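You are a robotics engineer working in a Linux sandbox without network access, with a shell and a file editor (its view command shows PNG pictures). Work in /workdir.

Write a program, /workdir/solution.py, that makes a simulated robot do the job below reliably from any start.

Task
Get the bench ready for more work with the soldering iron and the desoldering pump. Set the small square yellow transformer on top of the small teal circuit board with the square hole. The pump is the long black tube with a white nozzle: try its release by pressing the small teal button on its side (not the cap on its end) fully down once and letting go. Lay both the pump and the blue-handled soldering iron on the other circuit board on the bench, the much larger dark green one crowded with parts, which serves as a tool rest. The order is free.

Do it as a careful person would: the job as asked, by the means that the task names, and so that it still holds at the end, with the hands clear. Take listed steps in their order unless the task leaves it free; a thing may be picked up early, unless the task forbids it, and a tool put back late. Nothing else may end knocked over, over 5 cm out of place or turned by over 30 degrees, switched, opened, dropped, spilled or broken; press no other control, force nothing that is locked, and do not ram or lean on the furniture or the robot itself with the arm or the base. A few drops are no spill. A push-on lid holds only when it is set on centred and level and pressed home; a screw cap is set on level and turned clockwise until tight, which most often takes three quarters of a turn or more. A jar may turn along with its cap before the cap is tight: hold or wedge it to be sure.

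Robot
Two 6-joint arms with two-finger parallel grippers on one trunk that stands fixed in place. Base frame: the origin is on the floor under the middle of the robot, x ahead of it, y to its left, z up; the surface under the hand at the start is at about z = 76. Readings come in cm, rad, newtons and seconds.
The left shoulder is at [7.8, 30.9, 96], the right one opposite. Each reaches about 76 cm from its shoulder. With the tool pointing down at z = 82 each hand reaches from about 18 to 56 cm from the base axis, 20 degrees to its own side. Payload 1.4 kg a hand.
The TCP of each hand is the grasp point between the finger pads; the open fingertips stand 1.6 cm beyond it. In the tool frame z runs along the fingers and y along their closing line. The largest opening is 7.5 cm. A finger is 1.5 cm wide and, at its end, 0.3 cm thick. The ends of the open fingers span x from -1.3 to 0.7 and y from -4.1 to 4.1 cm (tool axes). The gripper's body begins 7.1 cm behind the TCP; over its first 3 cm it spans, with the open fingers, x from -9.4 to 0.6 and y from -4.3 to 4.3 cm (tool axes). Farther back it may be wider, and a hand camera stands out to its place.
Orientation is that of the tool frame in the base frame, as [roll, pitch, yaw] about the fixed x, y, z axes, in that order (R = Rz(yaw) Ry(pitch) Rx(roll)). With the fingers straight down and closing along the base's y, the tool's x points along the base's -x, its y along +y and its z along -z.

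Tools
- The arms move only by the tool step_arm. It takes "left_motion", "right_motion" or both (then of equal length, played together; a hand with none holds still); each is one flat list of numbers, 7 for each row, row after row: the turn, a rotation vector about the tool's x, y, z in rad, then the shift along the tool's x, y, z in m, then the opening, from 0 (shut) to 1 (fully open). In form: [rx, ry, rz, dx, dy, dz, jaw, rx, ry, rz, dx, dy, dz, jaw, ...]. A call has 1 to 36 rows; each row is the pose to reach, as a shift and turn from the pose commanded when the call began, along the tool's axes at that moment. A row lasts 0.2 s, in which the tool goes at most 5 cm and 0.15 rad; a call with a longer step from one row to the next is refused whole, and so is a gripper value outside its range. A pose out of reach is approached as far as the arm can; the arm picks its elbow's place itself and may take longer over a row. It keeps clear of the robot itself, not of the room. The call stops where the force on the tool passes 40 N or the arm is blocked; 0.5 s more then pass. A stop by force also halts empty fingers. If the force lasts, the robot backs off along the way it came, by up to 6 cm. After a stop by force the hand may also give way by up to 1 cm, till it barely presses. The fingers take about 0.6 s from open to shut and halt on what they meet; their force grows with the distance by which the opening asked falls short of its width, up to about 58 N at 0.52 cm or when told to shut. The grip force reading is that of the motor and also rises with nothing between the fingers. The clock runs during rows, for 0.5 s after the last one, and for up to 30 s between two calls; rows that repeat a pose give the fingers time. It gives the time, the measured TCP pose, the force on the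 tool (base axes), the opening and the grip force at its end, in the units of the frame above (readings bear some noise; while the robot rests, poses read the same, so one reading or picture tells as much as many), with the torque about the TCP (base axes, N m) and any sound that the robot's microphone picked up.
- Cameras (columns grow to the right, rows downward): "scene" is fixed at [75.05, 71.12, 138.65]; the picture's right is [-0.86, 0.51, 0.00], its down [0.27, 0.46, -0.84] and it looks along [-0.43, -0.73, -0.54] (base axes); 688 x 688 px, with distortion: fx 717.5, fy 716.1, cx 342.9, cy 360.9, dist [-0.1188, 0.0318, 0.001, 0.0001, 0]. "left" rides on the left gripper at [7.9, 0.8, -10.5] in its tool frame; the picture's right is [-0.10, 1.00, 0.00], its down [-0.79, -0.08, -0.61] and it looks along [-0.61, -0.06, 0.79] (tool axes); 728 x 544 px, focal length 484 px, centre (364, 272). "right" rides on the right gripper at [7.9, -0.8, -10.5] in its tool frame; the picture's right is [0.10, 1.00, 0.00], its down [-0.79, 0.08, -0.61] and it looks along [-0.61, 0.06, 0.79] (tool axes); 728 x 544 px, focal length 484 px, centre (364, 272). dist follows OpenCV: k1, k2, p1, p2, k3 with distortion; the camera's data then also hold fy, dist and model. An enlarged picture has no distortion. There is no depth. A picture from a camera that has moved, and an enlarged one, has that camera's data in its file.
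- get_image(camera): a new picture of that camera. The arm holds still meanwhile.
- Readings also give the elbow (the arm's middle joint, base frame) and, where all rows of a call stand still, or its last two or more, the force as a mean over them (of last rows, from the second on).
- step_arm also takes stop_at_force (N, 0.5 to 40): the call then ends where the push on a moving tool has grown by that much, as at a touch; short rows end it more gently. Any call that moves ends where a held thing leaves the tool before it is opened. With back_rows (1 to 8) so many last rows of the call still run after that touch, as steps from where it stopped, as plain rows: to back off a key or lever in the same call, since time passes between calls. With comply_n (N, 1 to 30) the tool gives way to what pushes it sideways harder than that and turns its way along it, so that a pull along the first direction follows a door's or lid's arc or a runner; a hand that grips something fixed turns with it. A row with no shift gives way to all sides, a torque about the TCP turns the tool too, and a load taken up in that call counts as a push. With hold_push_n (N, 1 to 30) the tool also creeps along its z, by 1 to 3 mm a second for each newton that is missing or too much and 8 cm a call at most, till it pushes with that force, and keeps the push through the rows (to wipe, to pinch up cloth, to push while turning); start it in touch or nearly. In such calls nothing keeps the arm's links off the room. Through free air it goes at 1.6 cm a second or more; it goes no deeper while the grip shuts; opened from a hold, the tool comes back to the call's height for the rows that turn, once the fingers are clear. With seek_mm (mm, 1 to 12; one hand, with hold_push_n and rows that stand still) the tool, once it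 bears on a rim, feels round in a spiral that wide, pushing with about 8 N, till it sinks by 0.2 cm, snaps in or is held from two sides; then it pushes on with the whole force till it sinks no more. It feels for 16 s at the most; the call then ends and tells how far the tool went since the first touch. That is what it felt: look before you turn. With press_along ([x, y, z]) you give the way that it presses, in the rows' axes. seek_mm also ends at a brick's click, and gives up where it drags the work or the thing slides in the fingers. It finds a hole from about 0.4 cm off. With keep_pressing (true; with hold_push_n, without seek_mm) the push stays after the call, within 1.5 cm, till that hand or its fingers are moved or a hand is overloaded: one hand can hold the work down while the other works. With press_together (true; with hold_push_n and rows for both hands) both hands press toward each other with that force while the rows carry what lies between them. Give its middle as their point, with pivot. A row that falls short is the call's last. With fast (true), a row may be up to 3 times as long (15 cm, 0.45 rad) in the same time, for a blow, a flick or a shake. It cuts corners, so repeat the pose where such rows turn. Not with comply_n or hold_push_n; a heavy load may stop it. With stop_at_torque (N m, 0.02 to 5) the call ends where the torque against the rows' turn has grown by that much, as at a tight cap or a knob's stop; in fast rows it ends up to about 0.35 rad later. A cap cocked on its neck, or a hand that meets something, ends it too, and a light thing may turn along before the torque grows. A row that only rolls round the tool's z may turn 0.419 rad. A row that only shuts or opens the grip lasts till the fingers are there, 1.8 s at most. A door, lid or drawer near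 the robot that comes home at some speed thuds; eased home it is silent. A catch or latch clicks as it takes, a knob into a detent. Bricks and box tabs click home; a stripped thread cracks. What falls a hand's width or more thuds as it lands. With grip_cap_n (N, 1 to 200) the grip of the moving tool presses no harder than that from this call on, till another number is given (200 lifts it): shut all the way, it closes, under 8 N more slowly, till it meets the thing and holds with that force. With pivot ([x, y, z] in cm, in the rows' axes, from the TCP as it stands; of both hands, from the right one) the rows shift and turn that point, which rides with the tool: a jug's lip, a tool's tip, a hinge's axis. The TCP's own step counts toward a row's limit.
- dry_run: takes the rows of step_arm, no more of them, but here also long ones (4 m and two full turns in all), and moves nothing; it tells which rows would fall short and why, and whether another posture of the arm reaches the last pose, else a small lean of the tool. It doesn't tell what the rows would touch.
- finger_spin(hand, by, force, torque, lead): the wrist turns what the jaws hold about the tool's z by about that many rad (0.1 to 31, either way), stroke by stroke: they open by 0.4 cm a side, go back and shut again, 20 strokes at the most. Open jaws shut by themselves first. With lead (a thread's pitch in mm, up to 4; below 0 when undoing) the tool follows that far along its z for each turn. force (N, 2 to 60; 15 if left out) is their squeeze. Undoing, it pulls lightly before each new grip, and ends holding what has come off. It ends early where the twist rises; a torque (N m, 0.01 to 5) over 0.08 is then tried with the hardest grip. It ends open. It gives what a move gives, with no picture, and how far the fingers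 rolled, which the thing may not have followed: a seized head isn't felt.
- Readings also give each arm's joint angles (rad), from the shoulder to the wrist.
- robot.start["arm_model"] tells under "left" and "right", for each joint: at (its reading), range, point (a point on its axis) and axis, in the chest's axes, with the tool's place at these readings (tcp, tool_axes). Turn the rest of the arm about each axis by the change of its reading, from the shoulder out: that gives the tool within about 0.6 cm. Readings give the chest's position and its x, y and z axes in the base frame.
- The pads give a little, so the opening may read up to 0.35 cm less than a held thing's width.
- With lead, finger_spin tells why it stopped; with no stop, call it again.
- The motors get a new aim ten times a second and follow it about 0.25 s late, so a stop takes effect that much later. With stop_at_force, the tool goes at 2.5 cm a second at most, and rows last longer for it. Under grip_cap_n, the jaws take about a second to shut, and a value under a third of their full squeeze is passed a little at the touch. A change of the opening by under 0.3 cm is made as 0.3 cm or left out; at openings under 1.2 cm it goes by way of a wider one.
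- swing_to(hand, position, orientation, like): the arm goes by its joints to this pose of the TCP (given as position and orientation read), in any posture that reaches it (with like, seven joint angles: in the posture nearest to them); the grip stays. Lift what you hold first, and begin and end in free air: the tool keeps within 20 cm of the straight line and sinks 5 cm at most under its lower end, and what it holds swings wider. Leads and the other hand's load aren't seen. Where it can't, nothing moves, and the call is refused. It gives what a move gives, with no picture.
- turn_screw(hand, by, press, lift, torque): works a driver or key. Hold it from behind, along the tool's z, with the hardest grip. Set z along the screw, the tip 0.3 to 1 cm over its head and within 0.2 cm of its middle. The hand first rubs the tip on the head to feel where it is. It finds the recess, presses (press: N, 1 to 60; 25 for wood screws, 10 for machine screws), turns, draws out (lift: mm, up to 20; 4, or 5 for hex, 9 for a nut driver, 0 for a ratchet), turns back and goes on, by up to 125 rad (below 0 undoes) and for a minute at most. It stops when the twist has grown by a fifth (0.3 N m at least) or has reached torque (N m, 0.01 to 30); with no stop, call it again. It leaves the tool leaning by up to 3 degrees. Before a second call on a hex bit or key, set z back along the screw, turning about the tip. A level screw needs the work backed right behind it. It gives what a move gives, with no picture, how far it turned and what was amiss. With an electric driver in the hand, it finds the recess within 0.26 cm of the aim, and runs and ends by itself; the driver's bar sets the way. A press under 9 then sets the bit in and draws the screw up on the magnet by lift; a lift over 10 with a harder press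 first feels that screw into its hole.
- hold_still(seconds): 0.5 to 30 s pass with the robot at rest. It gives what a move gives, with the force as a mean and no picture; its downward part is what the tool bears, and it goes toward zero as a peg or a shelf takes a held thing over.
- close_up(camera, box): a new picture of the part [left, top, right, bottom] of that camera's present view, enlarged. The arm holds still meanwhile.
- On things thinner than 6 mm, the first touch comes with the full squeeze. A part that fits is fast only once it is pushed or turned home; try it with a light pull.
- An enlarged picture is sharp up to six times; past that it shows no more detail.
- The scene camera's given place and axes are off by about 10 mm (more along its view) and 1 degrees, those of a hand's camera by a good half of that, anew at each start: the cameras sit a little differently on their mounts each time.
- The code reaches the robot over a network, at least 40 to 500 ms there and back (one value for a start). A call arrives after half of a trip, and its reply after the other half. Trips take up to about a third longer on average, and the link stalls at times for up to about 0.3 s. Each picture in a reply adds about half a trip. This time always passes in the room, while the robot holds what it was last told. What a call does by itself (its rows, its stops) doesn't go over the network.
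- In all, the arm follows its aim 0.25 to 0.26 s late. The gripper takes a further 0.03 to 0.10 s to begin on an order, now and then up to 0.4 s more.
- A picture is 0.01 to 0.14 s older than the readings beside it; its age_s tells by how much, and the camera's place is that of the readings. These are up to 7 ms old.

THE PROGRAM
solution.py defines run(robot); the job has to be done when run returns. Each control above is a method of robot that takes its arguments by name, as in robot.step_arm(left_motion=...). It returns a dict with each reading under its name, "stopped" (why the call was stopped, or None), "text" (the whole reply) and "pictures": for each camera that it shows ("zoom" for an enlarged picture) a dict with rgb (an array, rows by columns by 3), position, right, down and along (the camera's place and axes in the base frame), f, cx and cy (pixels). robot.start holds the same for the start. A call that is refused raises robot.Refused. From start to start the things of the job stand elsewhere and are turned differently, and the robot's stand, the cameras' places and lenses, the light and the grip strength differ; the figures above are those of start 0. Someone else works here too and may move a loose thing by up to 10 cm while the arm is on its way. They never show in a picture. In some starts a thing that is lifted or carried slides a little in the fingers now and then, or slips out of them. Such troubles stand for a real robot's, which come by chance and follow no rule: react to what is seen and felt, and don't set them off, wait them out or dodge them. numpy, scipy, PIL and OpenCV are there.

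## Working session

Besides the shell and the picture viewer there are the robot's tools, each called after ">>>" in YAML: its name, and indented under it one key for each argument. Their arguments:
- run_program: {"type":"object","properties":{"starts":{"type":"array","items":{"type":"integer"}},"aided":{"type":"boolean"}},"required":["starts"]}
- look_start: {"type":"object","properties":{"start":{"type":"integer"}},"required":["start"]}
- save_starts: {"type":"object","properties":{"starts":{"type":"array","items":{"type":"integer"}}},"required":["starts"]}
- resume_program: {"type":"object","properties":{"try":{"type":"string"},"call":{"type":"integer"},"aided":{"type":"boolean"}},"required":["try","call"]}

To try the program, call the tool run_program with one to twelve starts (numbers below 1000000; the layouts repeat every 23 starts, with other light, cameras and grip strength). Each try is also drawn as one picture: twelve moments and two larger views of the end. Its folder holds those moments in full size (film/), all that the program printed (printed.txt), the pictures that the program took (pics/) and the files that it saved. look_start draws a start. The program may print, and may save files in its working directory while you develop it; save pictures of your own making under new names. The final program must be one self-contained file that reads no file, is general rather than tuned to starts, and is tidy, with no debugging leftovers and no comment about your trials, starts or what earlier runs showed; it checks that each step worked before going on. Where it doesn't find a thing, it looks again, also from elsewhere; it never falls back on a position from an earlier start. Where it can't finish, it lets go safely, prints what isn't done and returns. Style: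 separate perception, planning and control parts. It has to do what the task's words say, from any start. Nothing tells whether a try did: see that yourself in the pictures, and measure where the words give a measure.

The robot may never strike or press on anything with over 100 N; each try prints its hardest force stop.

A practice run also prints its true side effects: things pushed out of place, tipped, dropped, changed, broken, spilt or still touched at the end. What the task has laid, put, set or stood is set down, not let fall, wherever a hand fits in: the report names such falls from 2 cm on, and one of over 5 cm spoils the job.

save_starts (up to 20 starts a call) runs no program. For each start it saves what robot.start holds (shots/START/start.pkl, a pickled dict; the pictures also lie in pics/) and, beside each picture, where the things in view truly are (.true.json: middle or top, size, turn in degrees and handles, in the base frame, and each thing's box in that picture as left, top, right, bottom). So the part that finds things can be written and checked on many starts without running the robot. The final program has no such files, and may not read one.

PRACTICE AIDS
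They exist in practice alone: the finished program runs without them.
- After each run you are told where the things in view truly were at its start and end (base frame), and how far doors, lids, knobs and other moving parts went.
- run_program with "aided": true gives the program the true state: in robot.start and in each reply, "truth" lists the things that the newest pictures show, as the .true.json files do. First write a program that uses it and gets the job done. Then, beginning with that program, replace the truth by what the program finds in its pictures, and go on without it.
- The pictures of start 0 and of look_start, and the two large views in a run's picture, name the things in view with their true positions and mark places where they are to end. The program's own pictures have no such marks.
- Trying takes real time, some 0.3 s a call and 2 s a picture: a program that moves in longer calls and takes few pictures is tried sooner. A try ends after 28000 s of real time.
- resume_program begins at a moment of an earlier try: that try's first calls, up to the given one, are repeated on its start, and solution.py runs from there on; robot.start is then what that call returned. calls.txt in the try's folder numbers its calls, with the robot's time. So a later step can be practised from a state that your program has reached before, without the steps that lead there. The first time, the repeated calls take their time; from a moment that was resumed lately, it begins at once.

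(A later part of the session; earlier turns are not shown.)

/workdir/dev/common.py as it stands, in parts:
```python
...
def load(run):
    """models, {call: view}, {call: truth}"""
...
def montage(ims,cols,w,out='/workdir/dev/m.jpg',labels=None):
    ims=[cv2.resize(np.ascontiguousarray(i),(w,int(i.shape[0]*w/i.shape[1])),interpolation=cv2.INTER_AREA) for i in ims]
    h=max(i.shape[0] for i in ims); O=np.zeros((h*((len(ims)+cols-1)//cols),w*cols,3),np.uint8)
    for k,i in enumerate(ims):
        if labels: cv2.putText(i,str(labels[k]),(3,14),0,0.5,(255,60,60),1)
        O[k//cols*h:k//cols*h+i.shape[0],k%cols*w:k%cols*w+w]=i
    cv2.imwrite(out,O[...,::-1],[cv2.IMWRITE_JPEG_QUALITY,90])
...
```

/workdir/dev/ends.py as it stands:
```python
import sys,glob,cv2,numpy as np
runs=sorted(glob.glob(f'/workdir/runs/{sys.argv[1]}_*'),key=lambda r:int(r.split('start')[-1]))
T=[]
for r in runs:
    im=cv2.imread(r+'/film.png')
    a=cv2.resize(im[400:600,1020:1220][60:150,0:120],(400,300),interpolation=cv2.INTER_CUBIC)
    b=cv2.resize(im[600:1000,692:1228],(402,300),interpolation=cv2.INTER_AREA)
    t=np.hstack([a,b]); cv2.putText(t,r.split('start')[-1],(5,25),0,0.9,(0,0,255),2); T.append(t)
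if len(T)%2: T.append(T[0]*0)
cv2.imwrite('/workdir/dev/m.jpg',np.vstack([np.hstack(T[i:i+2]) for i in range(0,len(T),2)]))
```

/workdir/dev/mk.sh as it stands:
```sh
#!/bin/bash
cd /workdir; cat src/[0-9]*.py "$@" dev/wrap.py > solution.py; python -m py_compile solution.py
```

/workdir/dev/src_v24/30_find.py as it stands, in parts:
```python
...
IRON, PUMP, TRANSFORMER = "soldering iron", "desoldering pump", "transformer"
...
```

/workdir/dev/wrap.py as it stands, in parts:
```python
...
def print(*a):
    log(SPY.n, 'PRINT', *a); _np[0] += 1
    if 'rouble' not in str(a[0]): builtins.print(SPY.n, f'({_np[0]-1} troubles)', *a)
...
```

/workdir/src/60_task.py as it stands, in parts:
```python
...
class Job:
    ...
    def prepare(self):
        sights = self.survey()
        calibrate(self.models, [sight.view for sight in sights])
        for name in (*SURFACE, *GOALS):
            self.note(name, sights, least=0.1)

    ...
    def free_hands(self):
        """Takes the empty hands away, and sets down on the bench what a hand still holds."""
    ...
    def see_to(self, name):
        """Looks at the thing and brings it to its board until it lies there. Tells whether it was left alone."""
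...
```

>>> run_program:
  starts: [166,167,168,169,170,171,172,173]

```text
start 166: the program ran to its end; ended at 793 s after 367 calls; force stops 0; side effects: none; picture: runs/040_start166/film.png
truly, at the start (base frame, cm): small transformer middle [36.4, 15.4, 76.6], turned -148.0 degrees; power circuit board middle [31.0, 4.3, 76.9], turned -102.0 degrees; pump release button middle [46.3, 21.3, 77.9], slid to -0.0 (shut 0.0, open 0.2); desoldering pump middle [47.1, 18.4, 77.1], turned -91.0 degrees; wide green scrap board middle [40.0, -26.2, 76.8], turned 89.0 degrees; soldering iron middle [52.0, -7.4, 77.1], turned 3.0 degrees; iron temperature wheel middle [46.0, -7.9, 77.7], turned to 25.0 degrees (shut -125.0, open 125.0); pump plunger middle [47.1, 26.1, 77.1], slid to -0.0 (shut 0.0, open 4.0); soldering iron cord middle [60.7, 7.6, 76.9]; large screwdriver middle [76.0, 28.5, 77.1], turned -15.0 degrees; white solvent dish middle [64.0, -34.0, 77.7], turned -90.0 degrees
truly, at the end (base frame, cm): small transformer middle [31.2, 2.2, 78.2], turned 79.0 degrees; power circuit board middle [31.0, 4.3, 76.9], turned -102.0 degrees; pump release button middle [36.1, -24.1, 78.0], slid to -0.0 (shut 0.0, open 0.2); desoldering pump middle [37.5, -26.9, 78.0], turned -85.0 degrees; wide green scrap board middle [40.0, -26.2, 76.8], turned 89.0 degrees; soldering iron middle [42.3, -26.4, 78.4], turned -90.0 degrees; pump plunger middle [36.8, -19.2, 78.7], slid to -0.0 (shut 0.0, open 4.0); iron temperature wheel middle [42.2, -20.3, 78.6], turned to 25.0 degrees (shut -125.0, open 125.0); white solvent dish middle [64.0, -34.0, 77.7], turned -90.0 degrees
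truly, parts that move: pump release button slides from 0 (shut) to 2 (open) mm: -0 at the start, -0 to 2 on the way, -0 at the end; iron temperature wheel turns from -125 (shut) to 125 (open) degrees: 25 at the start, 25 to 25 on the way, 25 at the end; pump plunger slides from 0 (shut) to 40 (open) mm: -0 at the start, -0 to -0 on the way, -0 at the end; nipper handle turns from 0 (shut) to 30 (open) degrees: 29.8 at the start, 29.8 to 29.8 on the way, 29.8 at the end; bench outlet switch turns from -12 (shut) to 12 (open) degrees: -12 at the start, -12 to -12 on the way, -12 at the end
Trouble: the left arm stopped: stopped in row 4 (left hand): the held thing left the tool; the commanded pose is now the measured one
The job is done.

start 167: the program ran to its end; ended at 844 s after 430 calls; force stops 0; side effects: none; picture: runs/040_start167/film.png
truly, at the start (base frame, cm): small transformer middle [43.8, 15.6, 76.6], turned 144.0 degrees; power circuit board middle [37.6, 3.1, 76.9], turned -76.0 degrees; pump release button middle [51.5, 15.8, 78.1], slid to -0.0 (shut 0.0, open 0.2); desoldering pump middle [53.1, 13.4, 77.1], turned -69.0 degrees; wide green scrap board middle [42.6, -25.6, 76.8], turned -9.0 degrees; soldering iron middle [55.4, -6.8, 77.1], turned -178.0 degrees; pump plunger middle [50.2, 20.5, 77.1], slid to -0.0 (shut 0.0, open 4.0); iron temperature wheel middle [61.4, -6.8, 77.6], turned to 25.0 degrees (shut -125.0, open 125.0); white solvent dish middle [69.0, -34.0, 77.7], turned -90.0 degrees; large screwdriver middle [81.0, 28.5, 77.1], turned -15.0 degrees
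truly, at the end (base frame, cm): small transformer middle [38.7, 1.2, 78.2], turned -166.0 degrees; power circuit board middle [37.6, 3.1, 76.9], turned -76.0 degrees; pump release button middle [45.2, -22.7, 78.9], slid to -0.0 (shut 0.0, open 0.2); desoldering pump middle [42.3, -23.4, 78.1], turned 174.0 degrees; wide green scrap board middle [42.6, -25.6, 76.8], turned -9.0 degrees; soldering iron middle [41.6, -28.4, 78.2], turned 171.0 degrees; iron temperature wheel middle [47.5, -29.5, 78.4], turned to 25.0 degrees (shut -125.0, open 125.0); pump plunger middle [49.9, -24.2, 78.8], slid to -0.0 (shut 0.0, open 4.0)
truly, parts that move: pump release button slides from 0 (shut) to 2 (open) mm: -0 at the start, -0 to 2 on the way, -0 at the end; pump plunger slides from 0 (shut) to 40 (open) mm: -0 at the start, -0 to -0 on the way, -0 at the end; iron temperature wheel turns from -125 (shut) to 125 (open) degrees: 25 at the start, 25 to 25 on the way, 25 at the end; nipper handle turns from 0 (shut) to 30 (open) degrees: 29.8 at the start, 29.8 to 29.8 on the way, 29.8 at the end; tweezer leaf turns from 0 (shut) to 3 (open) degrees: 3.2 at the start, 3.2 to 3.2 on the way, 3.2 at the end
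Trouble: the right arm stopped: stopped in row 7 (right hand): the held thing left the tool; the commanded pose is now the measured one
Trouble: the left arm stopped: stopped in row 4 (left hand): the held thing left the tool; the commanded pose is now the measured one
Trouble: the transformer is no longer where it was seen
The job is done.

start 168: the program ran to its end; ended at 580 s after 306 calls; force stops 0; side effects: none; picture: runs/040_start168/film.png
truly, at the start (base frame, cm): small transformer middle [43.2, 30.2, 76.6], turned -20.0 degrees; power circuit board middle [35.8, 7.6, 76.9], turned -102.0 degrees; pump release button middle [46.7, 20.3, 78.1], slid to -0.0 (shut 0.0, open 0.2); desoldering pump middle [44.0, 19.0, 77.1], turned -166.0 degrees; wide green scrap board middle [44.4, -25.6, 76.8], turned -170.0 degrees; soldering iron middle [57.4, 1.7, 77.1], turned 0.0 degrees; pump plunger middle [51.5, 20.9, 77.1], slid to -0.0 (shut 0.0, open 4.0); iron temperature wheel middle [51.3, 1.5, 77.8], turned to 25.0 degrees (shut -125.0, open 125.0); soldering iron cord middle [66.1, 14.9, 76.9]
truly, at the end (base frame, cm): small transformer middle [35.8, 4.9, 78.1], turned -103.0 degrees; power circuit board middle [35.6, 7.0, 76.8], turned -102.0 degrees; pump release button middle [47.6, -23.1, 77.9], slid to -0.0 (shut 0.0, open 0.2); desoldering pump middle [44.5, -22.4, 78.1], turned -173.0 degrees; wide green scrap board middle [44.4, -25.6, 76.8], turned -170.0 degrees; soldering iron middle [45.9, -27.9, 77.9], turned 10.0 degrees; iron temperature wheel middle [40.0, -29.0, 79.0], turned to 25.0 degrees (shut -125.0, open 125.0); pump plunger middle [52.2, -21.4, 78.8], slid to -0.0 (shut 0.0, open 4.0);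 soldering iron cord middle [58.8, -8.3, 77.3]
truly, parts that move: pump release button slides from 0 (shut) to 2 (open) mm: -0 at the start, -0 to 2 on the way, -0 at the end; pump plunger slides from 0 (shut) to 40 (open) mm: -0 at the start, -0 to -0 on the way, -0 at the end; iron temperature wheel turns from -125 (shut) to 125 (open) degrees: 25 at the start, 25 to 25 on the way, 25 at the end; nipper handle turns from 0 (shut) to 30 (open) degrees: 29.8 at the start, 29.8 to 29.8 on the way, 29.8 at the end; bench outlet switch turns from -12 (shut) to 12 (open) degrees: -12 at the start, -12 to -12 on the way, -12 at the end
The job is done.

start 169: the program ran to its end; ended at 663 s after 381 calls; force stops 0; side effects: none; picture: runs/040_start169/film.png
truly, at the start (base frame, cm): small transformer middle [42.7, 9.0, 76.6], turned 80.0 degrees; power circuit board middle [34.7, -2.2, 76.9], turned -80.0 degrees; pump release button middle [53.0, 14.2, 78.1], slid to -0.0 (shut 0.0, open 0.2); desoldering pump middle [53.4, 11.3, 77.1], turned -93.0 degrees; wide green scrap board middle [43.5, -21.8, 76.8], turned 89.0 degrees; soldering iron middle [58.9, -4.0, 77.1], turned 176.0 degrees; pump plunger middle [53.8, 19.0, 77.1], slid to -0.0 (shut 0.0, open 4.0); iron temperature wheel middle [64.9, -4.2, 77.6], turned to 25.0 degrees (shut -125.0, open 125.0); large screwdriver middle [76.0, 28.5, 77.1], turned -15.0 degrees; soldering iron cord middle [70.3, -8.3, 76.9]; white solvent dish middle [64.0, -34.0, 77.7], turned -90.0 degrees
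truly, at the end (base frame, cm): small transformer middle [35.4, -4.3, 78.2], turned 9.0 degrees; power circuit board middle [34.7, -2.2, 76.9], turned -80.0 degrees; pump release button middle [39.7, -19.3, 77.9], slid to -0.0 (shut 0.0, open 0.2); desoldering pump middle [41.0, -22.1, 78.1], turned -85.0 degrees; wide green scrap board middle [43.5, -21.7, 76.8], turned 89.0 degrees; soldering iron middle [46.2, -22.4, 78.2], turned -90.0 degrees; pump plunger middle [40.4, -14.4, 78.8], slid to -0.0 (shut 0.0, open 4.0); iron temperature wheel middle [46.1, -16.3, 78.6], turned to 25.0 degrees (shut -125.0, open 125.0); white solvent dish middle [64.0, -34.0, 77.7], turned -90.0 degrees
truly, parts that move: pump release button slides from 0 (shut) to 2 (open) mm: -0 at the start, -0 to 2 on the way, -0 at the end; pump plunger slides from 0 (shut) to 40 (open) mm: -0 at the start, -0 to -0 on the way, -0 at the end; iron temperature wheel turns from -125 (shut) to 125 (open) degrees: 25 at the start, 25 to 25 on the way, 25 at the end; nipper handle turns from 0 (shut) to 30 (open) degrees: 29.8 at the start, 29.8 to 29.8 on the way, 29.8 at the end; bench outlet switch turns from -12 (shut) to 12 (open) degrees: -12 at the start, -12 to -12 on the way, -12 at the end
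The job is done.

start 170: the program ran to its end; ended at 622 s after 340 calls; force stops 0; side effects: none; picture: runs/040_start170/film.png
truly, at the start (base frame, cm): small transformer middle [30.6, 20.5, 76.6], turned 168.0 degrees; power circuit board middle [33.5, 10.1, 76.9], turned 180.0 degrees; pump release button middle [47.1, 28.5, 78.1], slid to -0.0 (shut 0.0, open 0.2); desoldering pump middle [48.2, 25.7, 77.1], turned -80.0 degrees; wide green scrap board middle [37.5, -24.0, 76.8], turned 2.0 degrees; soldering iron middle [47.7, -4.6, 77.1], turned 143.0 degrees; pump plunger middle [46.8, 33.3, 77.1], slid to -0.0 (shut 0.0, open 4.0); iron temperature wheel middle [52.4, -8.4, 77.6], turned to 25.0 degrees (shut -125.0, open 125.0); large screwdriver middle [76.0, 33.5, 77.1], turned -15.0 degrees; soldering iron cord middle [69.3, 7.0, 76.7]; white solvent dish middle [64.0, -29.0, 77.7], turned -90.0 degrees; steel parts dish middle [72.0, -18.0, 77.0], turned -90.0 degrees
truly, at the end (base frame, cm): small transformer middle [31.1, 9.8, 78.2], turned 90.0 degrees; power circuit board middle [33.5, 10.1, 76.9], turned 180.0 degrees; desoldering pump middle [36.6, -21.3, 78.0], turned -172.0 degrees; wide green scrap board middle [37.5, -23.7, 76.8], turned 2.0 degrees; soldering iron middle [37.3, -26.2, 78.4], turned -178.0 degrees; iron temperature wheel middle [43.3, -26.2, 78.6], turned to 25.0 degrees (shut -125.0, open 125.0); white solvent dish middle [64.0, -29.0, 77.7], turned -90.0 degrees; large screwdriver middle [76.0, 33.5, 77.1], turned -15.0 degrees
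truly, parts that move: pump release button slides from 0 (shut) to 2 (open) mm: -0 at the start, -0 to 2 on the way, -0 at the end; pump plunger slides from 0 (shut) to 40 (open) mm: -0 at the start, -0 to -0 on the way, -0 at the end; iron temperature wheel turns from -125 (shut) to 125 (open) degrees: 25 at the start, 25 to 25 on the way, 25 at the end; nipper handle turns from 0 (shut) to 30 (open) degrees: 29.8 at the start, 29.8 to 29.8 on the way, 29.8 at the end; tweezer leaf turns from 0 (shut) to 3 (open) degrees: 3.2 at the start, 3.2 to 3.2 on the way, 3.2 at the end
The job is done.

start 171: the program ran to its end; ended at 798 s after 403 calls; force stops 0; side effects: none; picture: runs/040_start171/film.png
truly, at the start (base frame, cm): small transformer middle [40.3, 11.5, 76.6], turned 159.0 degrees; power circuit board middle [36.0, -6.3, 76.9], turned -99.0 degrees; pump release button middle [54.7, 11.8, 78.0], slid to -0.0 (shut 0.0, open 0.2); desoldering pump middle [54.9, 8.9, 77.1], turned -101.0 degrees; wide green scrap board middle [44.0, -35.3, 76.8], turned 56.0 degrees; soldering iron middle [57.3, -8.2, 77.1], turned 0.0 degrees; iron temperature wheel middle [51.3, -8.4, 77.7], turned to 25.0 degrees (shut -125.0, open 125.0); pump plunger middle [56.4, 16.4, 77.2], slid to -0.0 (shut 0.0, open 4.0); soldering iron cord middle [67.3, 6.1, 76.7]; white solvent dish middle [69.0, -39.0, 77.7], turned -90.0 degrees
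truly, at the end (base frame, cm): small transformer middle [36.1, -8.3, 78.2], turned 80.0 degrees; power circuit board middle [36.0, -6.3, 76.9], turned -99.0 degrees; desoldering pump middle [41.7, -35.8, 77.5], turned -123.0 degrees; wide green scrap board middle [44.0, -35.3, 76.8], turned 56.0 degrees; soldering iron middle [46.6, -37.2, 77.8], turned 51.0 degrees; iron temperature wheel middle [42.9, -42.0, 78.9], turned to 25.0 degrees (shut -125.0, open 125.0); pump plunger middle [45.9, -29.3, 77.5], slid to -0.0 (shut 0.0, open 4.0); soldering iron cord middle [60.4, -21.3, 77.1]
truly, parts that move: pump release button slides from 0 (shut) to 2 (open) mm: -0 at the start, -0 to 2 on the way, -0 at the end; iron temperature wheel turns from -125 (shut) to 125 (open) degrees: 25 at the start, 25 to 25 on the way, 25 at the end; pump plunger slides from 0 (shut) to 40 (open) mm: -0 at the start, -0 to -0 on the way, -0 at the end; nipper handle turns from 0 (shut) to 30 (open) degrees: 29.8 at the start, 29.8 to 29.8 on the way, 29.8 at the end; tweezer leaf turns from 0 (shut) to 3 (open) degrees: 3.2 at the start, 3.2 to 3.2 on the way, 3.2 at the end
The job is done.

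start 172: the program ran to its end; ended at 648 s after 399 calls; force stops 0; side effects: none; picture: runs/040_start172/film.png
truly, at the start (base frame, cm): small transformer middle [29.5, 12.7, 76.6], turned 96.0 degrees; power circuit board middle [31.7, -0.9, 76.9], turned 14.0 degrees; pump release button middle [44.5, 14.8, 77.9], slid to -0.0 (shut 0.0, open 0.2); desoldering pump middle [46.6, 12.6, 77.1], turned -63.0 degrees; wide green scrap board middle [42.0, -26.5, 76.8], turned 69.0 degrees; soldering iron middle [52.4, -8.3, 77.1], turned 0.0 degrees; iron temperature wheel middle [46.3, -8.5, 77.7], turned to 25.0 degrees (shut -125.0, open 125.0); pump plunger middle [43.0, 19.5, 77.1], slid to -0.0 (shut 0.0, open 4.0); white solvent dish middle [64.0, -39.0, 77.7], turned -90.0 degrees; soldering iron cord middle [61.5, 5.6, 77.0]; steel parts dish middle [72.0, -28.0, 77.0], turned -90.0 degrees; large screwdriver middle [76.0, 23.5, 77.1], turned -15.0 degrees
truly, at the end (base frame, cm): small transformer middle [33.5, -0.4, 78.2], turned 105.0 degrees; power circuit board middle [31.6, -0.9, 76.9], turned 14.0 degrees; desoldering pump middle [38.8, -25.1, 78.5], turned -117.0 degrees; wide green scrap board middle [42.1, -26.8, 76.8], turned 67.0 degrees; soldering iron middle [44.5, -27.2, 78.2], turned 59.0 degrees; iron temperature wheel middle [41.5, -32.5, 79.1], turned to 25.0 degrees (shut -125.0, open 125.0); pump plunger middle [42.3, -18.3, 77.1], slid to -0.0 (shut 0.0, open 4.0); soldering iron cord middle [55.8, -14.2, 77.0]; white solvent dish middle [64.0, -39.0, 77.7], turned -90.0 degrees; large screwdriver middle [76.0, 23.5, 77.1], turned -15.0 degrees
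truly, parts that move: pump release button slides from 0 (shut) to 2 (open) mm: -0 at the start, -0 to 2 on the way, -0 at the end; iron temperature wheel turns from -125 (shut) to 125 (open) degrees: 25 at the start, 25 to 25 on the way, 25 at the end; pump plunger slides from 0 (shut) to 40 (open) mm: -0 at the start, -0 to -0 on the way, -0 at the end; nipper handle turns from 0 (shut) to 30 (open) degrees: 29.8 at the start, 29.8 to 29.8 on the way, 29.8 at the end; bench outlet switch turns from -12 (shut) to 12 (open) degrees: -12 at the start, -12 to -12 on the way, -12 at the end
Trouble: the right arm stopped: stopped in row 4 (right hand): the held thing left the tool; the commanded pose is now the measured one
Trouble: the soldering iron is no longer where it was seen
Trouble: the soldering iron is no longer where it was seen
Trouble: the soldering iron is no longer where it was seen
Trouble: the soldering iron is no longer where it was seen
The job is done.

start 173: the program ran to its end; ended at 631 s after 377 calls; force stops 0; side effects: none; picture: runs/040_start173/film.png
truly, at the start (base frame, cm): small transformer middle [37.8, 18.9, 76.6], turned 24.0 degrees; power circuit board middle [39.3, 0.9, 76.9], turned -149.0 degrees; pump release button middle [52.7, 15.1, 78.1], slid to -0.0 (shut 0.0, open 0.2); desoldering pump middle [53.3, 12.2, 77.1], turned -90.0 degrees; wide green scrap board middle [46.0, -28.6, 76.8], turned -143.0 degrees; soldering iron middle [60.8, -6.1, 77.1], turned 168.0 degrees; iron temperature wheel middle [66.7, -7.6, 77.6], turned to 25.0 degrees (shut -125.0, open 125.0); white solvent dish middle [69.0, -34.0, 77.7], turned -90.0 degrees; steel parts dish middle [77.0, -23.0, 77.0],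 turned -90.0 degrees; pump plunger middle [53.3, 19.9, 77.1], slid to -0.0 (shut 0.0, open 4.0)
truly, at the end (base frame, cm): small transformer middle [38.0, -0.3, 78.2], turned -58.0 degrees; power circuit board middle [39.3, 0.9, 76.9], turned -149.0 degrees; desoldering pump middle [44.1, -26.2, 78.1], turned 36.0 degrees; wide green scrap board middle [46.0, -28.6, 76.8], turned -143.0 degrees; soldering iron middle [47.9, -30.7, 78.3], turned -142.0 degrees; pump plunger middle [37.8, -30.7, 77.6], slid to -0.0 (shut 0.0, open 4.0); iron temperature wheel middle [52.8, -27.2, 78.6], turned to 25.0 degrees (shut -125.0, open 125.0)
truly, parts that move: pump release button slides from 0 (shut) to 2 (open) mm: -0 at the start, -0 to 2 on the way, -0 at the end; iron temperature wheel turns from -125 (shut) to 125 (open) degrees: 25 at the start, 25 to 25 on the way, 25 at the end; pump plunger slides from 0 (shut) to 40 (open) mm: -0 at the start, -0 to -0 on the way, -0 at the end; nipper handle turns from 0 (shut) to 30 (open) degrees: 29.8 at the start, 29.8 to 29.8 on the way, 29.8 at the end; bench outlet switch turns from -12 (shut) to 12 (open) degrees: -12 at the start, -12 to -12 on the way, -12 at the end
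The job is done.
```

```bash
cd /workdir/dev; ./py ends.py 040; cp m.jpg m2.jpg; ls ../runs/040_start172/pics | grep -v json | head -70 | tr '\n' ' '; sed -n 60,135p ../runs/040_start172/calls.txt | cut -c1-60 | grep -n get_image | tr '\n' ';'
```

```text
000_left.png 000_right.png 000_scene.png 006_left.png 008_left.png 010_left.png 013_left.png 015_left.png 018_left.png 020_left.png 023_left.png 025_left.png 027_right.png 030_right.png 032_right.png 035_right.png 037_right.png 040_right.png 042_right.png 045_right.png 047_right.png 050_left.png 052_left.png 055_left.png 059_right.png 061_right.png 064_right.png 066_right.png 069_right.png 071_right.png 075_right.png 082_right.png 103_right.png 105_right.png 108_right.png 110_right.png 112_right.png 115_right.png 117_right.png 119_right.png 122_right.png 125_right.png 129_right.png 131_right.png 133_right.png 136_right.png 138_right.png 140_right.png 144_right.png 147_right.png 149_right.png 152_right.png 154_right.png 156_right.png 158_right.png 162_right.png 165_right.png 167_right.png 170_right.png 172_right.png 174_right.png 176_right.png 180_right.png 183_right.png 185_right.png 187_right.png 190_right.png 192_right.png 194_right.png 197_right.png 2:61 113.9 s get_image;8:67 121.0 s get_image;26:85 146.7 s get_image;28:87 149.4 s get_image;30:89 152.1 s get_image;32:91 156.9 s get_image;34:93 159.6 s get_image;36:95 162.2 s get_image;38:97 167.2 s get_image;40:99 169.9 s get_image;42:101 172.8 s get_image;45:104 179.7 s get_image;48:107 185.8 s get_image;50:109 188.4 s get_image;52:111 191.1 s get_image;54:113 195.9 s get_image;56:115 198.6 s get_image;58:117 201.3 s get_image;61:120 207.6 s get_image;64:123 213.7 s get_image;66:125 216.3 s get_image;68:127 219.0 s get_image;70:129 223.8 s get_image;72:131 226.5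 s get_image;74:133 229.2 s get_image;
```

View /workdir/dev/m2.jpg

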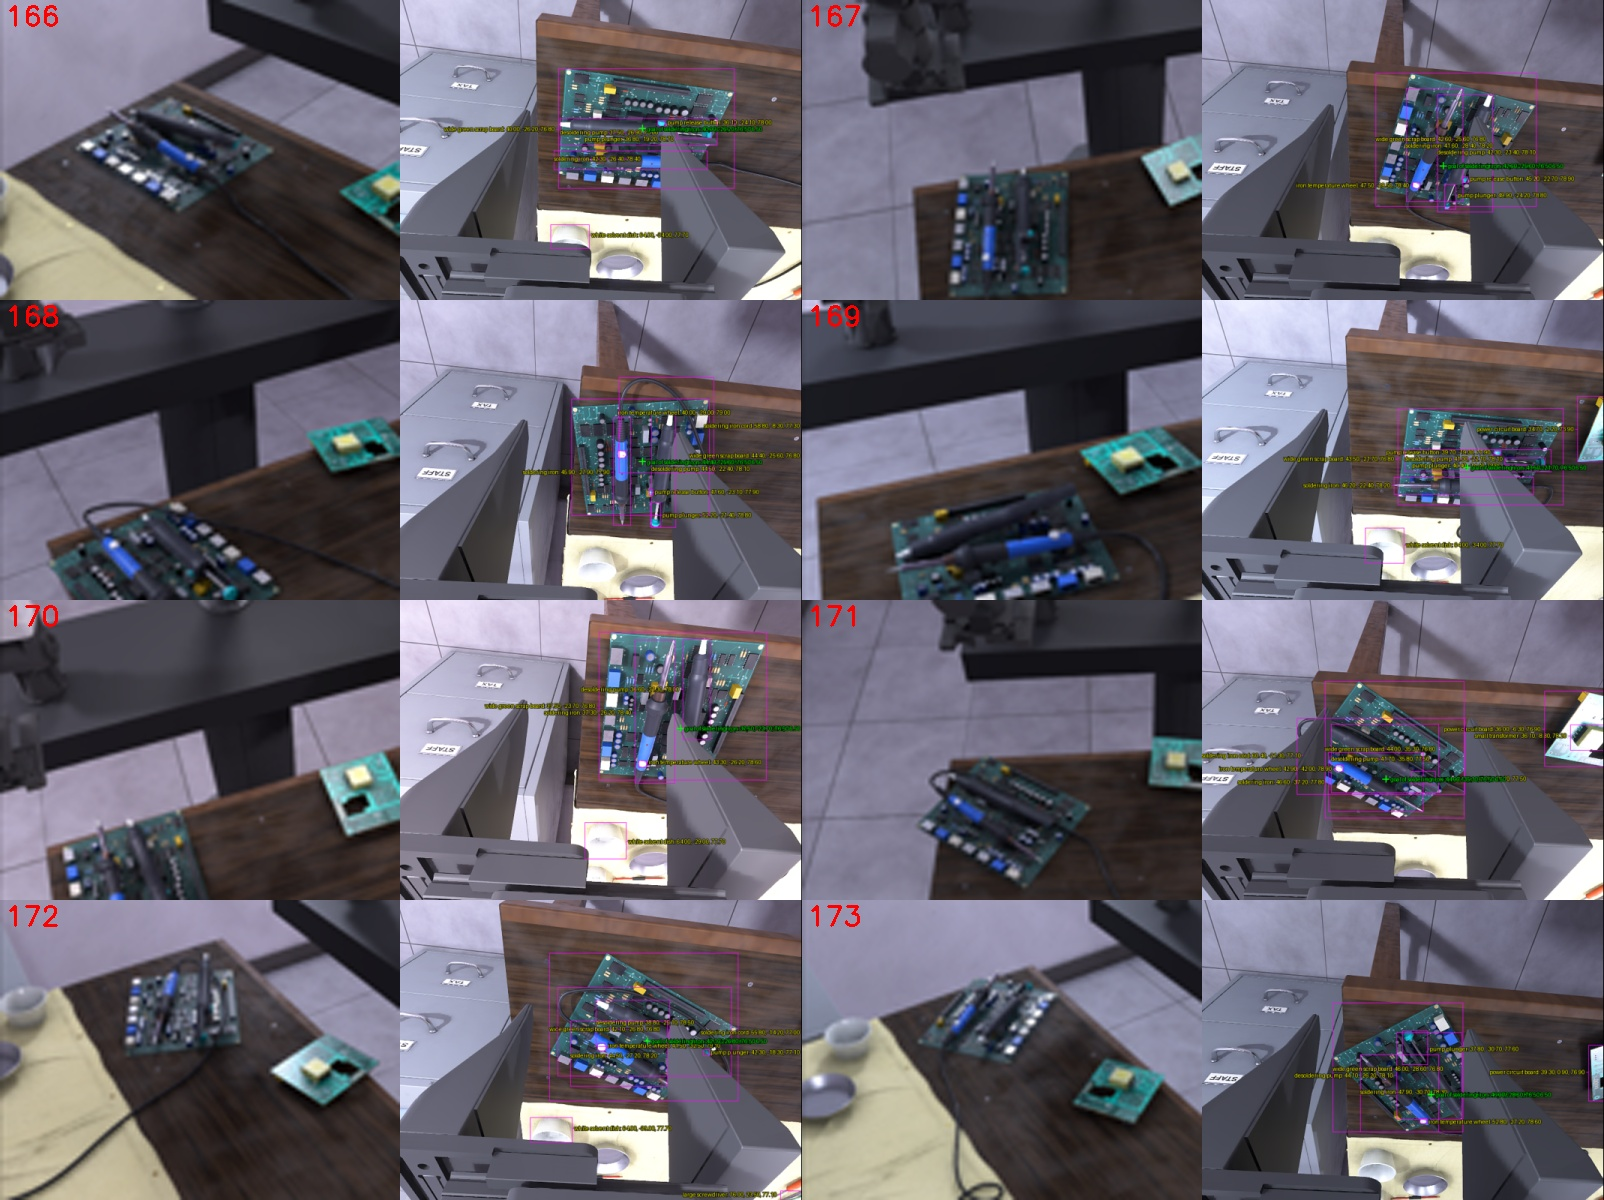

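```bash
cd /workdir/dev; cat > t.py <<'E'
from common import *
ns=[117,119,122,125,136,138,140,144,162,180,194,197]
montage([cv2.imread(f'/workdir/runs/040_start172/pics/{n:03d}_right.png')[...,::-1] for n in ns],4,400,labels=ns)
E
./py t.py; ls ../runs/040_start172/pics | grep -v json | sed -n 70,80p | tr '\n' ' '
```

```text
197_right.png 202_right.png 211_right.png 227_right.png 230_right.png 232_right.png 234_right.png 236_right.png 238_right.png 241_right.png 243_right.png 
```

View /workdir/dev/m.jpg

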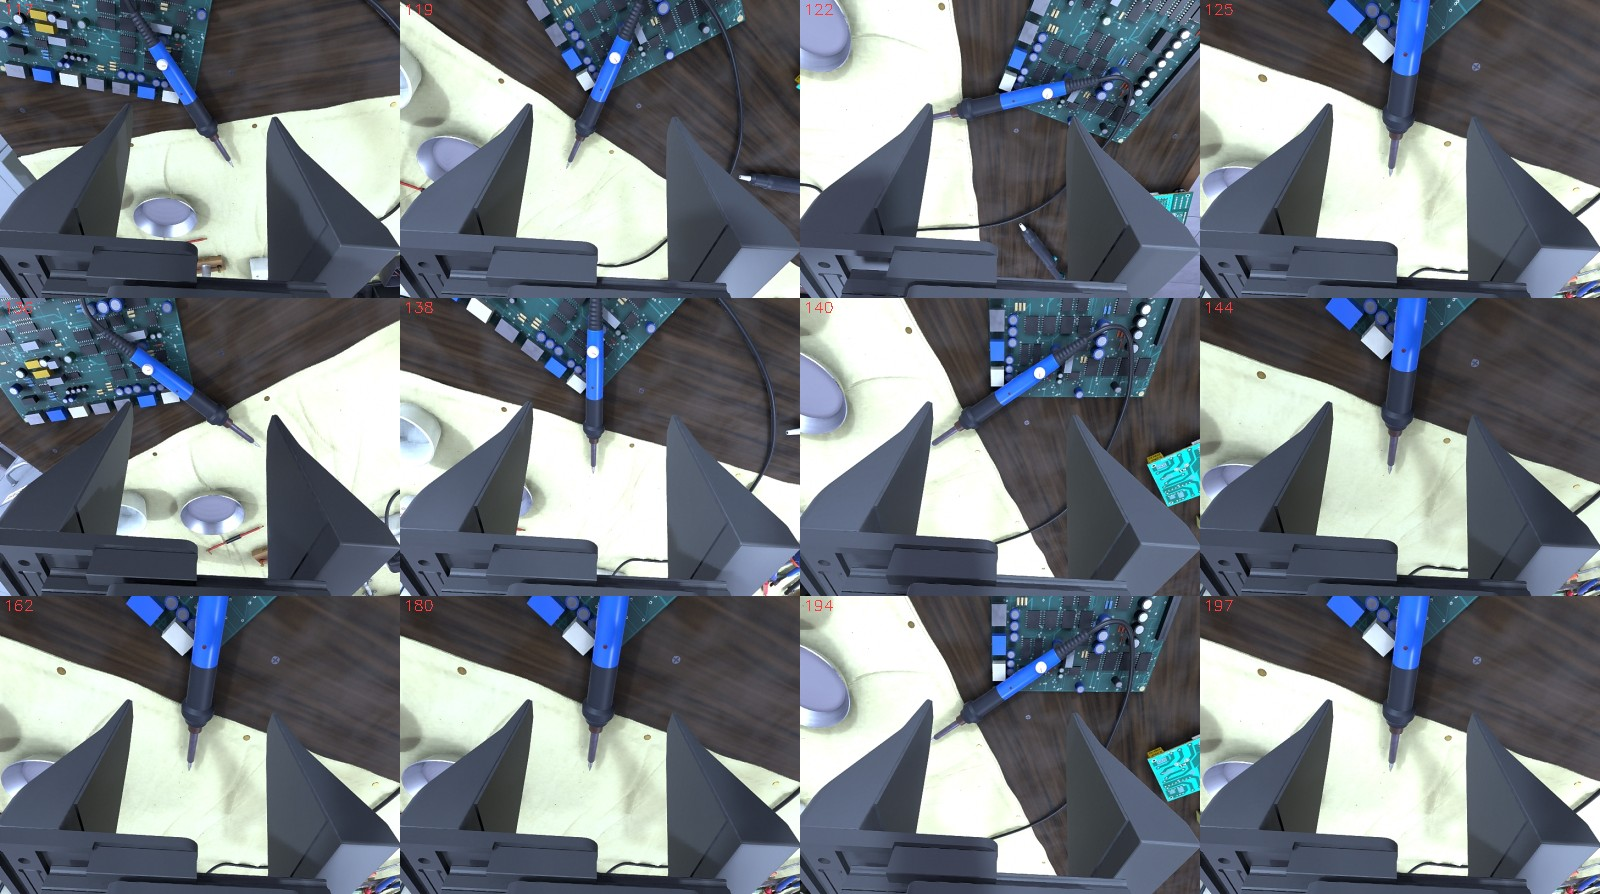

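```bash
cd /workdir/dev; ./mk.sh; rm -rf ../runs/*/pics
```

```text
(no output)
```

>>> run_program:
  starts: [172]
  aided: true

```text
start 172: the program ran to its end; ended at 820 s after 510 calls; force stops 0; side effects: none; picture: runs/041_start172/film.png
truly, at the start (base frame, cm): small transformer middle [29.5, 12.7, 76.6], turned 96.0 degrees; power circuit board middle [31.7, -0.9, 76.9], turned 14.0 degrees; pump release button middle [44.5, 14.8, 77.9], slid to -0.0 (shut 0.0, open 0.2); desoldering pump middle [46.6, 12.6, 77.1], turned -63.0 degrees; wide green scrap board middle [42.0, -26.5, 76.8], turned 69.0 degrees; soldering iron middle [52.4, -8.3, 77.1], turned 0.0 degrees; iron temperature wheel middle [46.3, -8.5, 77.7], turned to 25.0 degrees (shut -125.0, open 125.0); pump plunger middle [43.0, 19.5, 77.1], slid to -0.0 (shut 0.0, open 4.0); white solvent dish middle [64.0, -39.0, 77.7], turned -90.0 degrees; soldering iron cord middle [61.5, 5.6, 77.0]; steel parts dish middle [72.0, -28.0, 77.0], turned -90.0 degrees; large screwdriver middle [76.0, 23.5, 77.1], turned -15.0 degrees
truly, at the end (base frame, cm): small transformer middle [33.8, -0.7, 78.2], turned 103.0 degrees; power circuit board middle [31.6, -1.1, 76.9], turned 12.0 degrees; pump release button middle [32.6, -19.9, 77.2], slid to -0.0 (shut 0.0, open 0.2); desoldering pump middle [32.5, -23.0, 78.0], turned -104.0 degrees; wide green scrap board middle [34.7, -24.0, 76.8], turned 62.0 degrees; soldering iron middle [37.3, -25.6, 78.1], turned -118.0 degrees; pump plunger middle [34.4, -15.5, 78.6], slid to -0.0 (shut 0.0, open 4.0); white solvent dish middle [64.0, -39.0, 77.7], turned -90.0 degrees; soldering iron cord middle [58.3, -13.7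, 77.4]; large screwdriver middle [76.0, 23.5, 77.1], turned -15.0 degrees
truly, parts that move: pump release button slides from 0 (shut) to 2 (open) mm: -0 at the start, -0 to 2 on the way, -0 at the end; iron temperature wheel turns from -125 (shut) to 125 (open) degrees: 25 at the start, 25 to 25 on the way, 25 at the end; pump plunger slides from 0 (shut) to 40 (open) mm: -0 at the start, -0 to -0 on the way, -0 at the end; nipper handle turns from 0 (shut) to 30 (open) degrees: 29.8 at the start, 29.8 to 29.8 on the way, 29.8 at the end; bench outlet switch turns from -12 (shut) to 12 (open) degrees: -12 at the start, -12 to -12 on the way, -12 at the end
510 (5 troubles) The job is done.
```

```bash
cd /workdir; grep -v '^   \[' runs/041_start172/log.txt | cut -c1-170 | head -42
```

```text
calibrated 6.3 [ 1.12 -2.27  2.33  0.54  0.67 -2.09] [-0.49 -2.29  2.06  2.79 -1.33  1.05]
39 note green board True (40.00,-26.60,76.75|y68 e0 r0) [0.79] ('true', [42.0, -26.5, 76.8], 69.0) 1.1s
39 note teal board True (30.00,-1.00,76.85|y14 e0 r0) [0.67] ('true', [31.7, -0.9, 76.9], 14.0) 0.7s
39 note soldering iron True (50.72,-8.51,77.20|y-0 e3 r-0) [0.74] ('true', [52.4, -8.3, 77.1], 0.0) 1.7s
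39 note desoldering pump True (45.10,12.45,77.15|y-64 e1 r47) [0.82] ('true', [46.6, 12.6, 77.1], -63.0, 44) 4.2s
39 note transformer True (27.90,12.91,76.75|y94 e0 r0) [0.61] ('true', [29.5, 12.7, 76.6], 96.0) 1.7s
45 note desoldering pump True (45.00,12.31,77.30|y-63 e0 r42) [0.93] ('true', [46.6, 12.6, 77.1], -63.0, 44) 1.2s
45 cord_passes  [-0.7..0.9#17 -1.1..0.6#18]  [0.93]  0.0s
52 note green board True (40.00,-26.60,76.75|y68 e0 r0) [0.71] ('true', [42.0, -26.5, 76.8], 69.0) 0.8s
58 note soldering iron True (50.83,-8.39,77.20|y-0 e3 r-0) [0.7] ('true', [52.4, -8.3, 77.1], 0.0) 0.8s
58 is_in_place soldering iron False  [0.7] ('true', [52.4, -8.3, 77.1], 0.0) 0.0s
58 plan_grasp  [0.11 right G(0.3,0,10,0)]    0.6s
61 track_thing soldering iron (50.85,-8.34,77.20|y-0 e3 r-0)  [0.66] ('true', [52.4, -8.3, 77.1], 0.0) 0.0s
65 settle  None  [0.66]  0.0s
66 track_thing soldering iron (51.10,-8.43,77.20|y-2 e3 r-0)  [0.58] ('true', [52.4, -8.3, 77.2], 0.0) 0.0s
68 settle  None  [0.58]  0.0s
69 settle  None  [0.58]  0.0s
71 plan_set_down  [0.76 (42.37,-27.94,78.22|y-112 e-10 r180)]    0.1s
77 track_board green board (34.98,-30.70,76.75|y67 e0 r0)  [0.58] ('true', [37.2, -30.5, 76.8], 69.0) 0.3s
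77 PRINT Trouble: the green board is no longer where it was seen
77 plan_set_down  [0.00 (45.65,-10.00,77.92|y180 e-10 r180)]    0.0s
87 lower  True (45.74,-9.96,78.30|y-180 e-10 r180) [0.58]  0.0s
87 lowered [ 0.16  0.11 -0.59] True
103 note green board True (33.20,-24.20,76.75|y62 e0 r0) [0.6] ('true', [35.1, -23.9, 76.8], 62.0) 0.8s
109 note green board True (33.20,-23.80,76.75|y62 e0 r0) [0.67] ('true', [35.1, -23.9, 76.8], 62.0) 0.8s
115 note soldering iron True (45.71,-9.54,77.20|y4 e3 r0) [0.68] ('true', [47.3, -9.4, 77.1], 5.0) 0.8s
115 is_in_place soldering iron False  [0.68] ('true', [47.3, -9.4, 77.1], 5.0) 0.0s
115 plan_grasp  [3.95 right G(0.3,0,0,0)]    0.4s
115 plan_grasp  [3.95 right G(0.3,0,0,0)]    0.3s
118 track_thing soldering iron (45.69,-9.36,77.20|y4 e3 r0)  [0.66] ('true', [47.3, -9.4, 77.1], 5.0) 0.0s
121 settle  None  [0.66]  0.0s
122 track_thing soldering iron (45.80,-9.41,77.19|y5 e3 r0)  [0.6] ('true', [47.3, -9.4, 77.1], 5.0) 0.0s
122 settle  None  [0.6]  0.0s
125 settle  None  [0.6]  0.0s
127 plan_set_down  [0.61 (35.49,-25.24,78.17|y-118 e0 r180)]    0.1s
132 PRINT Trouble: something holds the right hand back
132 plan_set_down  [7.77 (45.29,-18.33,77.87|y-85 e0 r180)]    0.0s
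141 lower  True (45.28,-18.46,77.91|y-85 e0 r180) [0.6]  0.0s
141 lowered [ 0.12 -0.06 -0.65] True
152 note green board True (32.80,-24.20,76.75|y62 e0 r0) [0.7] ('true', [34.9, -23.9, 76.8], 62.0) 0.9s
158 note soldering iron True (45.27,-18.42,77.20|y94 e-0 r0) [0.74] ('true', [47.1, -18.3, 77.3], 94.0) 1.7s
158 is_in_place soldering iron False  [0.74] ('true', [47.1, -18.3, 77.3], 94.0) 0.0s
```

```bash
cd /workdir/dev; cat > t.py <<'E'
from common import *
M,V,T=load('041_start172')
last=None
for n in sorted(T):
    t=T[n]['wide green scrap board']; k=(t['centre'],t['yaw'])
    if k!=last: print(n,k); last=k
ns=[n for n in V if 60<n<100][:12]
montage([V[n].rgb for n in ns],4,400,labels=ns)
E
./py t.py; grep PRINT ../runs/041_start172/log.txt | cut -c1-150; awk '/^   \[7[1-9]\]|^   \[8[0-9]\]|^   \[9[0-5]\]/' ../runs/041_start172/log.txt | cut -c1-110
```

```text
3 ([42.0, -26.5, 76.8], 69.0)
63 ([37.2, -30.5, 76.8], 69.0)
81 ([35.1, -23.9, 76.8], 62.0)
138 ([35.0, -23.9, 76.8], 62.0)
141 ([34.9, -23.9, 76.8], 62.0)
231 ([34.8, -24.0, 76.8], 62.0)
268 ([34.8, -23.9, 76.8], 62.0)
364 ([34.8, -24.0, 76.8], 62.0)
368 ([34.7, -24.0, 76.8], 62.0)
77 PRINT Trouble: the green board is no longer where it was seen
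132 PRINT Trouble: something holds the right hand back
177 PRINT Trouble: something holds the right hand back
217 PRINT Trouble: something holds the right hand back
412 PRINT Trouble: something keeps the right hand from its place
510 PRINT The job is done.
   [71] t121 r rows7 jaw0.0  [52.21 -7.39 82.2 ] F [ 1.6  1.  -2.6] w 1.74 29.8   
   [72] t123 r rows4 jaw0.0  [ 51.98 -12.25  81.66] F [ 2.7  0.9 -0.2] w 1.74 29.8   
   [73] t124 r rows4 jaw0.0  [ 52.03 -16.93  81.88] F [ 1.2 -0.3 -2. ] w 1.74 29.9   
   [74] t126 r rows4 jaw0.0  [ 50.25 -20.73  82.21] F [ 5.5  2.2 -1.5] w 1.74 29.6   
   [75] t127 r rows4 jaw0.0  [ 47.41 -24.06  82.26] F [ 2.2  1.4 -1.3] w 1.74 29.8   
   [76] t128 r rows4 jaw0.0  [ 44.36 -27.43  82.52] F [-2.4  0.  -1.4] w 1.74 29.5   
   [77] picture right
   [78] t130 r rows4 jaw0.0  [ 45.11 -22.64  82.55] F [-3.8 -2.1  1.2] w 1.74 29.7   
   [79] t132 r rows4 jaw0.0  [ 45.87 -17.73  82.59] F [-4.8 -2.7  0. ] w 1.74 30.1   
   [80] t133 r rows4 jaw0.0  [ 46.83 -13.46  82.78] F [-3.4 -2.7  0.3] w 1.74 29.8   
   [81] t134 r rows4 jaw0.0  [47.32 -8.98 82.79] F [-5.1 -4.2  0.3] w 1.74 29.5   
   [82] t136 r rows7 jaw0.0  [47.35 -8.84 79.2 ] F [-0.2  0.2  0.9] w 1.74 29.6   
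   [83] t137 r rows2 jaw0.0  [47.32 -8.88 78.98] F [ 0.2 -0.2  2. ] w 1.74 29.9   
   [84] t138 r rows2 jaw0.0  [47.38 -8.9  78.68] F [1.2 0.5 1. ] w 1.74 29.9   
   [85] t139 r rows2 jaw0.0  [47.5  -8.76 78.68] F [1.5 0.3 1.8] w 1.74 29.3   
   [86] t140 r rows2 jaw0.0  [47.56 -8.81 78.55] F [-1.5  0.4  3.6] w 1.74 29.5   
   [87] t141 r rows1 jaw0.0  [47.58 -8.79 78.67] F [6.3 3.6 1.4] w 1.74 29.7   
   [88] t142 r rows2 jaw2.6  [47.54 -8.73 78.65] F [2.7 1.4 0.9] w 2.66 0.2   
   [89] t144 r rows4 jaw2.6  [47.19 -8.74 79.69] F [ 1.3 -0.3 -1.5] w 2.66 0.0   
   [90] t145 r rows2 jaw4.2  [47.19 -8.74 79.69] F [ 3.3  1.1 -1.1] w 4.25 0.1   
   [91] t146 r rows5 jaw4.2  [46.38 -8.84 83.01] F [ 0.4 -1.  -2.4] w 4.25 0.1   
   [92] t147 r rows2 jaw5.2  [46.39 -8.83 83.01] F [-0.5 -0.5 -2.2] w 5.14 0.1   
   [93] t149 r rows5 jaw5.2  [46.   -8.89 83.94] F [ 0.7  0.  -2.3] w 5.14 0.0   
   [94] t150 r rows2 jaw6.8  [46.02 -8.9  84.06] F [ 0.2 -0.1 -2.6] w 6.73 0.1   
   [95] t152 r rows5 jaw6.8  [45.28 -8.95 87.34] F [-0.1 -0.2 -2.5] w 6.73 0.0   
```

View /workdir/dev/m.jpg

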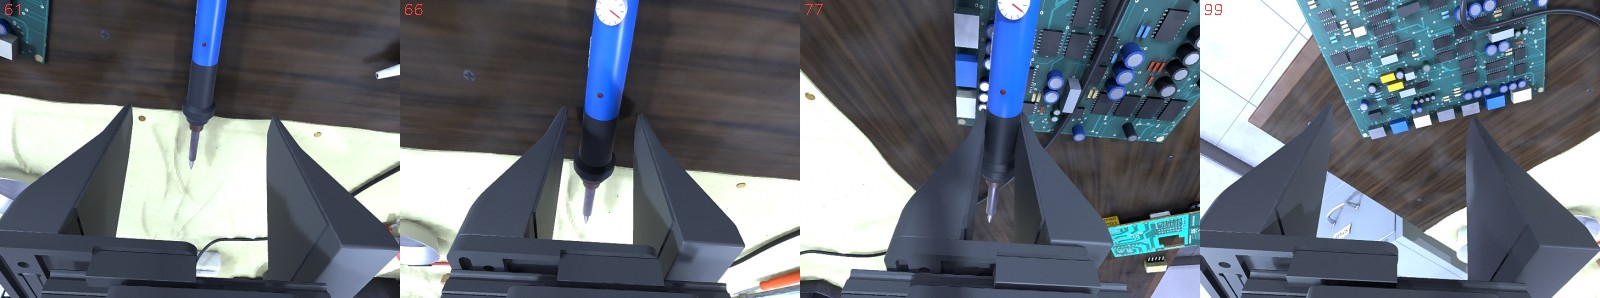

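```bash
cd /workdir/dev; cat > t.py <<'E'
from common import *
M,V,T=load('041_start172')
for n in range(58,92):
    t=T[n]['wide green scrap board']; print(n,t['centre'],t['yaw'],t is T[n-1]['wide green scrap board'], end='; ')
fs=sorted(glob.glob('/workdir/runs/041_start172/film/*')); print([f.split('/')[-1] for f in fs])
E
./py t.py; ls ../runs/041_start172/pics | grep -v json | sed -n 28,40p | tr '\n' ' '; cat peek.py
```

```text
58 [42.0, -26.5, 76.8] 69.0 False; 59 [42.0, -26.5, 76.8] 69.0 False; 60 [42.0, -26.5, 76.8] 69.0 False; 61 [42.0, -26.5, 76.8] 69.0 False; 62 [42.0, -26.5, 76.8] 69.0 False; 63 [37.2, -30.5, 76.8] 69.0 False; 64 [37.2, -30.5, 76.8] 69.0 False; 65 [37.2, -30.5, 76.8] 69.0 False; 66 [37.2, -30.5, 76.8] 69.0 False; 67 [37.2, -30.5, 76.8] 69.0 False; 68 [37.2, -30.5, 76.8] 69.0 False; 69 [37.2, -30.5, 76.8] 69.0 False; 70 [37.2, -30.5, 76.8] 69.0 False; 71 [37.2, -30.5, 76.8] 69.0 False; 72 [37.2, -30.5, 76.8] 69.0 False; 73 [37.2, -30.5, 76.8] 69.0 False; 74 [37.2, -30.5, 76.8] 69.0 False; 75 [37.2, -30.5, 76.8] 69.0 False; 76 [37.2, -30.5, 76.8] 69.0 False; 77 [37.2, -30.5, 76.8] 69.0 False; 78 [37.2, -30.5, 76.8] 69.0 False; 79 [37.2, -30.5, 76.8] 69.0 False; 80 [37.2, -30.5, 76.8] 69.0 False; 81 [35.1, -23.9, 76.8] 62.0 False; 82 [35.1, -23.9, 76.8] 62.0 False; 83 [35.1, -23.9, 76.8] 62.0 False; 84 [35.1, -23.9, 76.8] 62.0 False; 85 [35.1, -23.9, 76.8] 62.0 False; 86 [35.1, -23.9, 76.8] 62.0 False; 87 [35.1, -23.9, 76.8] 62.0 False; 88 [35.1, -23.9, 76.8] 62.0 False; 89 [35.1, -23.9, 76.8] 62.0 False; 90 [35.1, -23.9, 76.8] 62.0 False; 91 [35.1, -23.9, 76.8] 62.0 False; ['00_0s.png', '01_27s.png', '02_79s.png', '03_106s.png', '04_150s.png', '05_189s.png', '06_264s.png', '07_329s.png', '08_462s.png', '09_576s.png', '10_755s.png', '11_820s.png']
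066_right.png 069_right.png 071_right.png 075_right.png 081_right.png 094_right.png 120_right.png 122_right.png 124_right.png 127_right.png 129_right.png 131_right.png 134_right.png import numpy as np, cv2
def run(robot):
    s = robot.start
    r = robot.get_image(camera="left")
    T = {t['name']: t for t in (s.get('truth') or []) + r['truth']}
    print({k: s[k] for k in ('time', 'left_position', 'left_orientation', 'left_width', 'left_gripper_force', 'left_ft_force') if k in s})
    for k in ('desoldering pump', 'pump release button'):
        print({a: b for a, b in T.get(k, {}).items() if a not in ('box', 'size', 'name')})
    cv2.imwrite('peek.png', r['pictures']['left']['rgb'][..., ::-1])
    z = robot.close_up(camera="left", box=[260, 130, 520, 324])
    cv2.imwrite('peekz.png', z['pictures']['zoom']['rgb'][..., ::-1])
```

```bash
cd /workdir/dev; cat > only_iron.py <<'E'
def _work(self):
    self.prepare(); self.tries[IRON] = 3; self.see_to(IRON); self.free_hands(); print('end')
Job.work = _work
E
./mk.sh dev/only_iron.py
```

```text
(no output)
```

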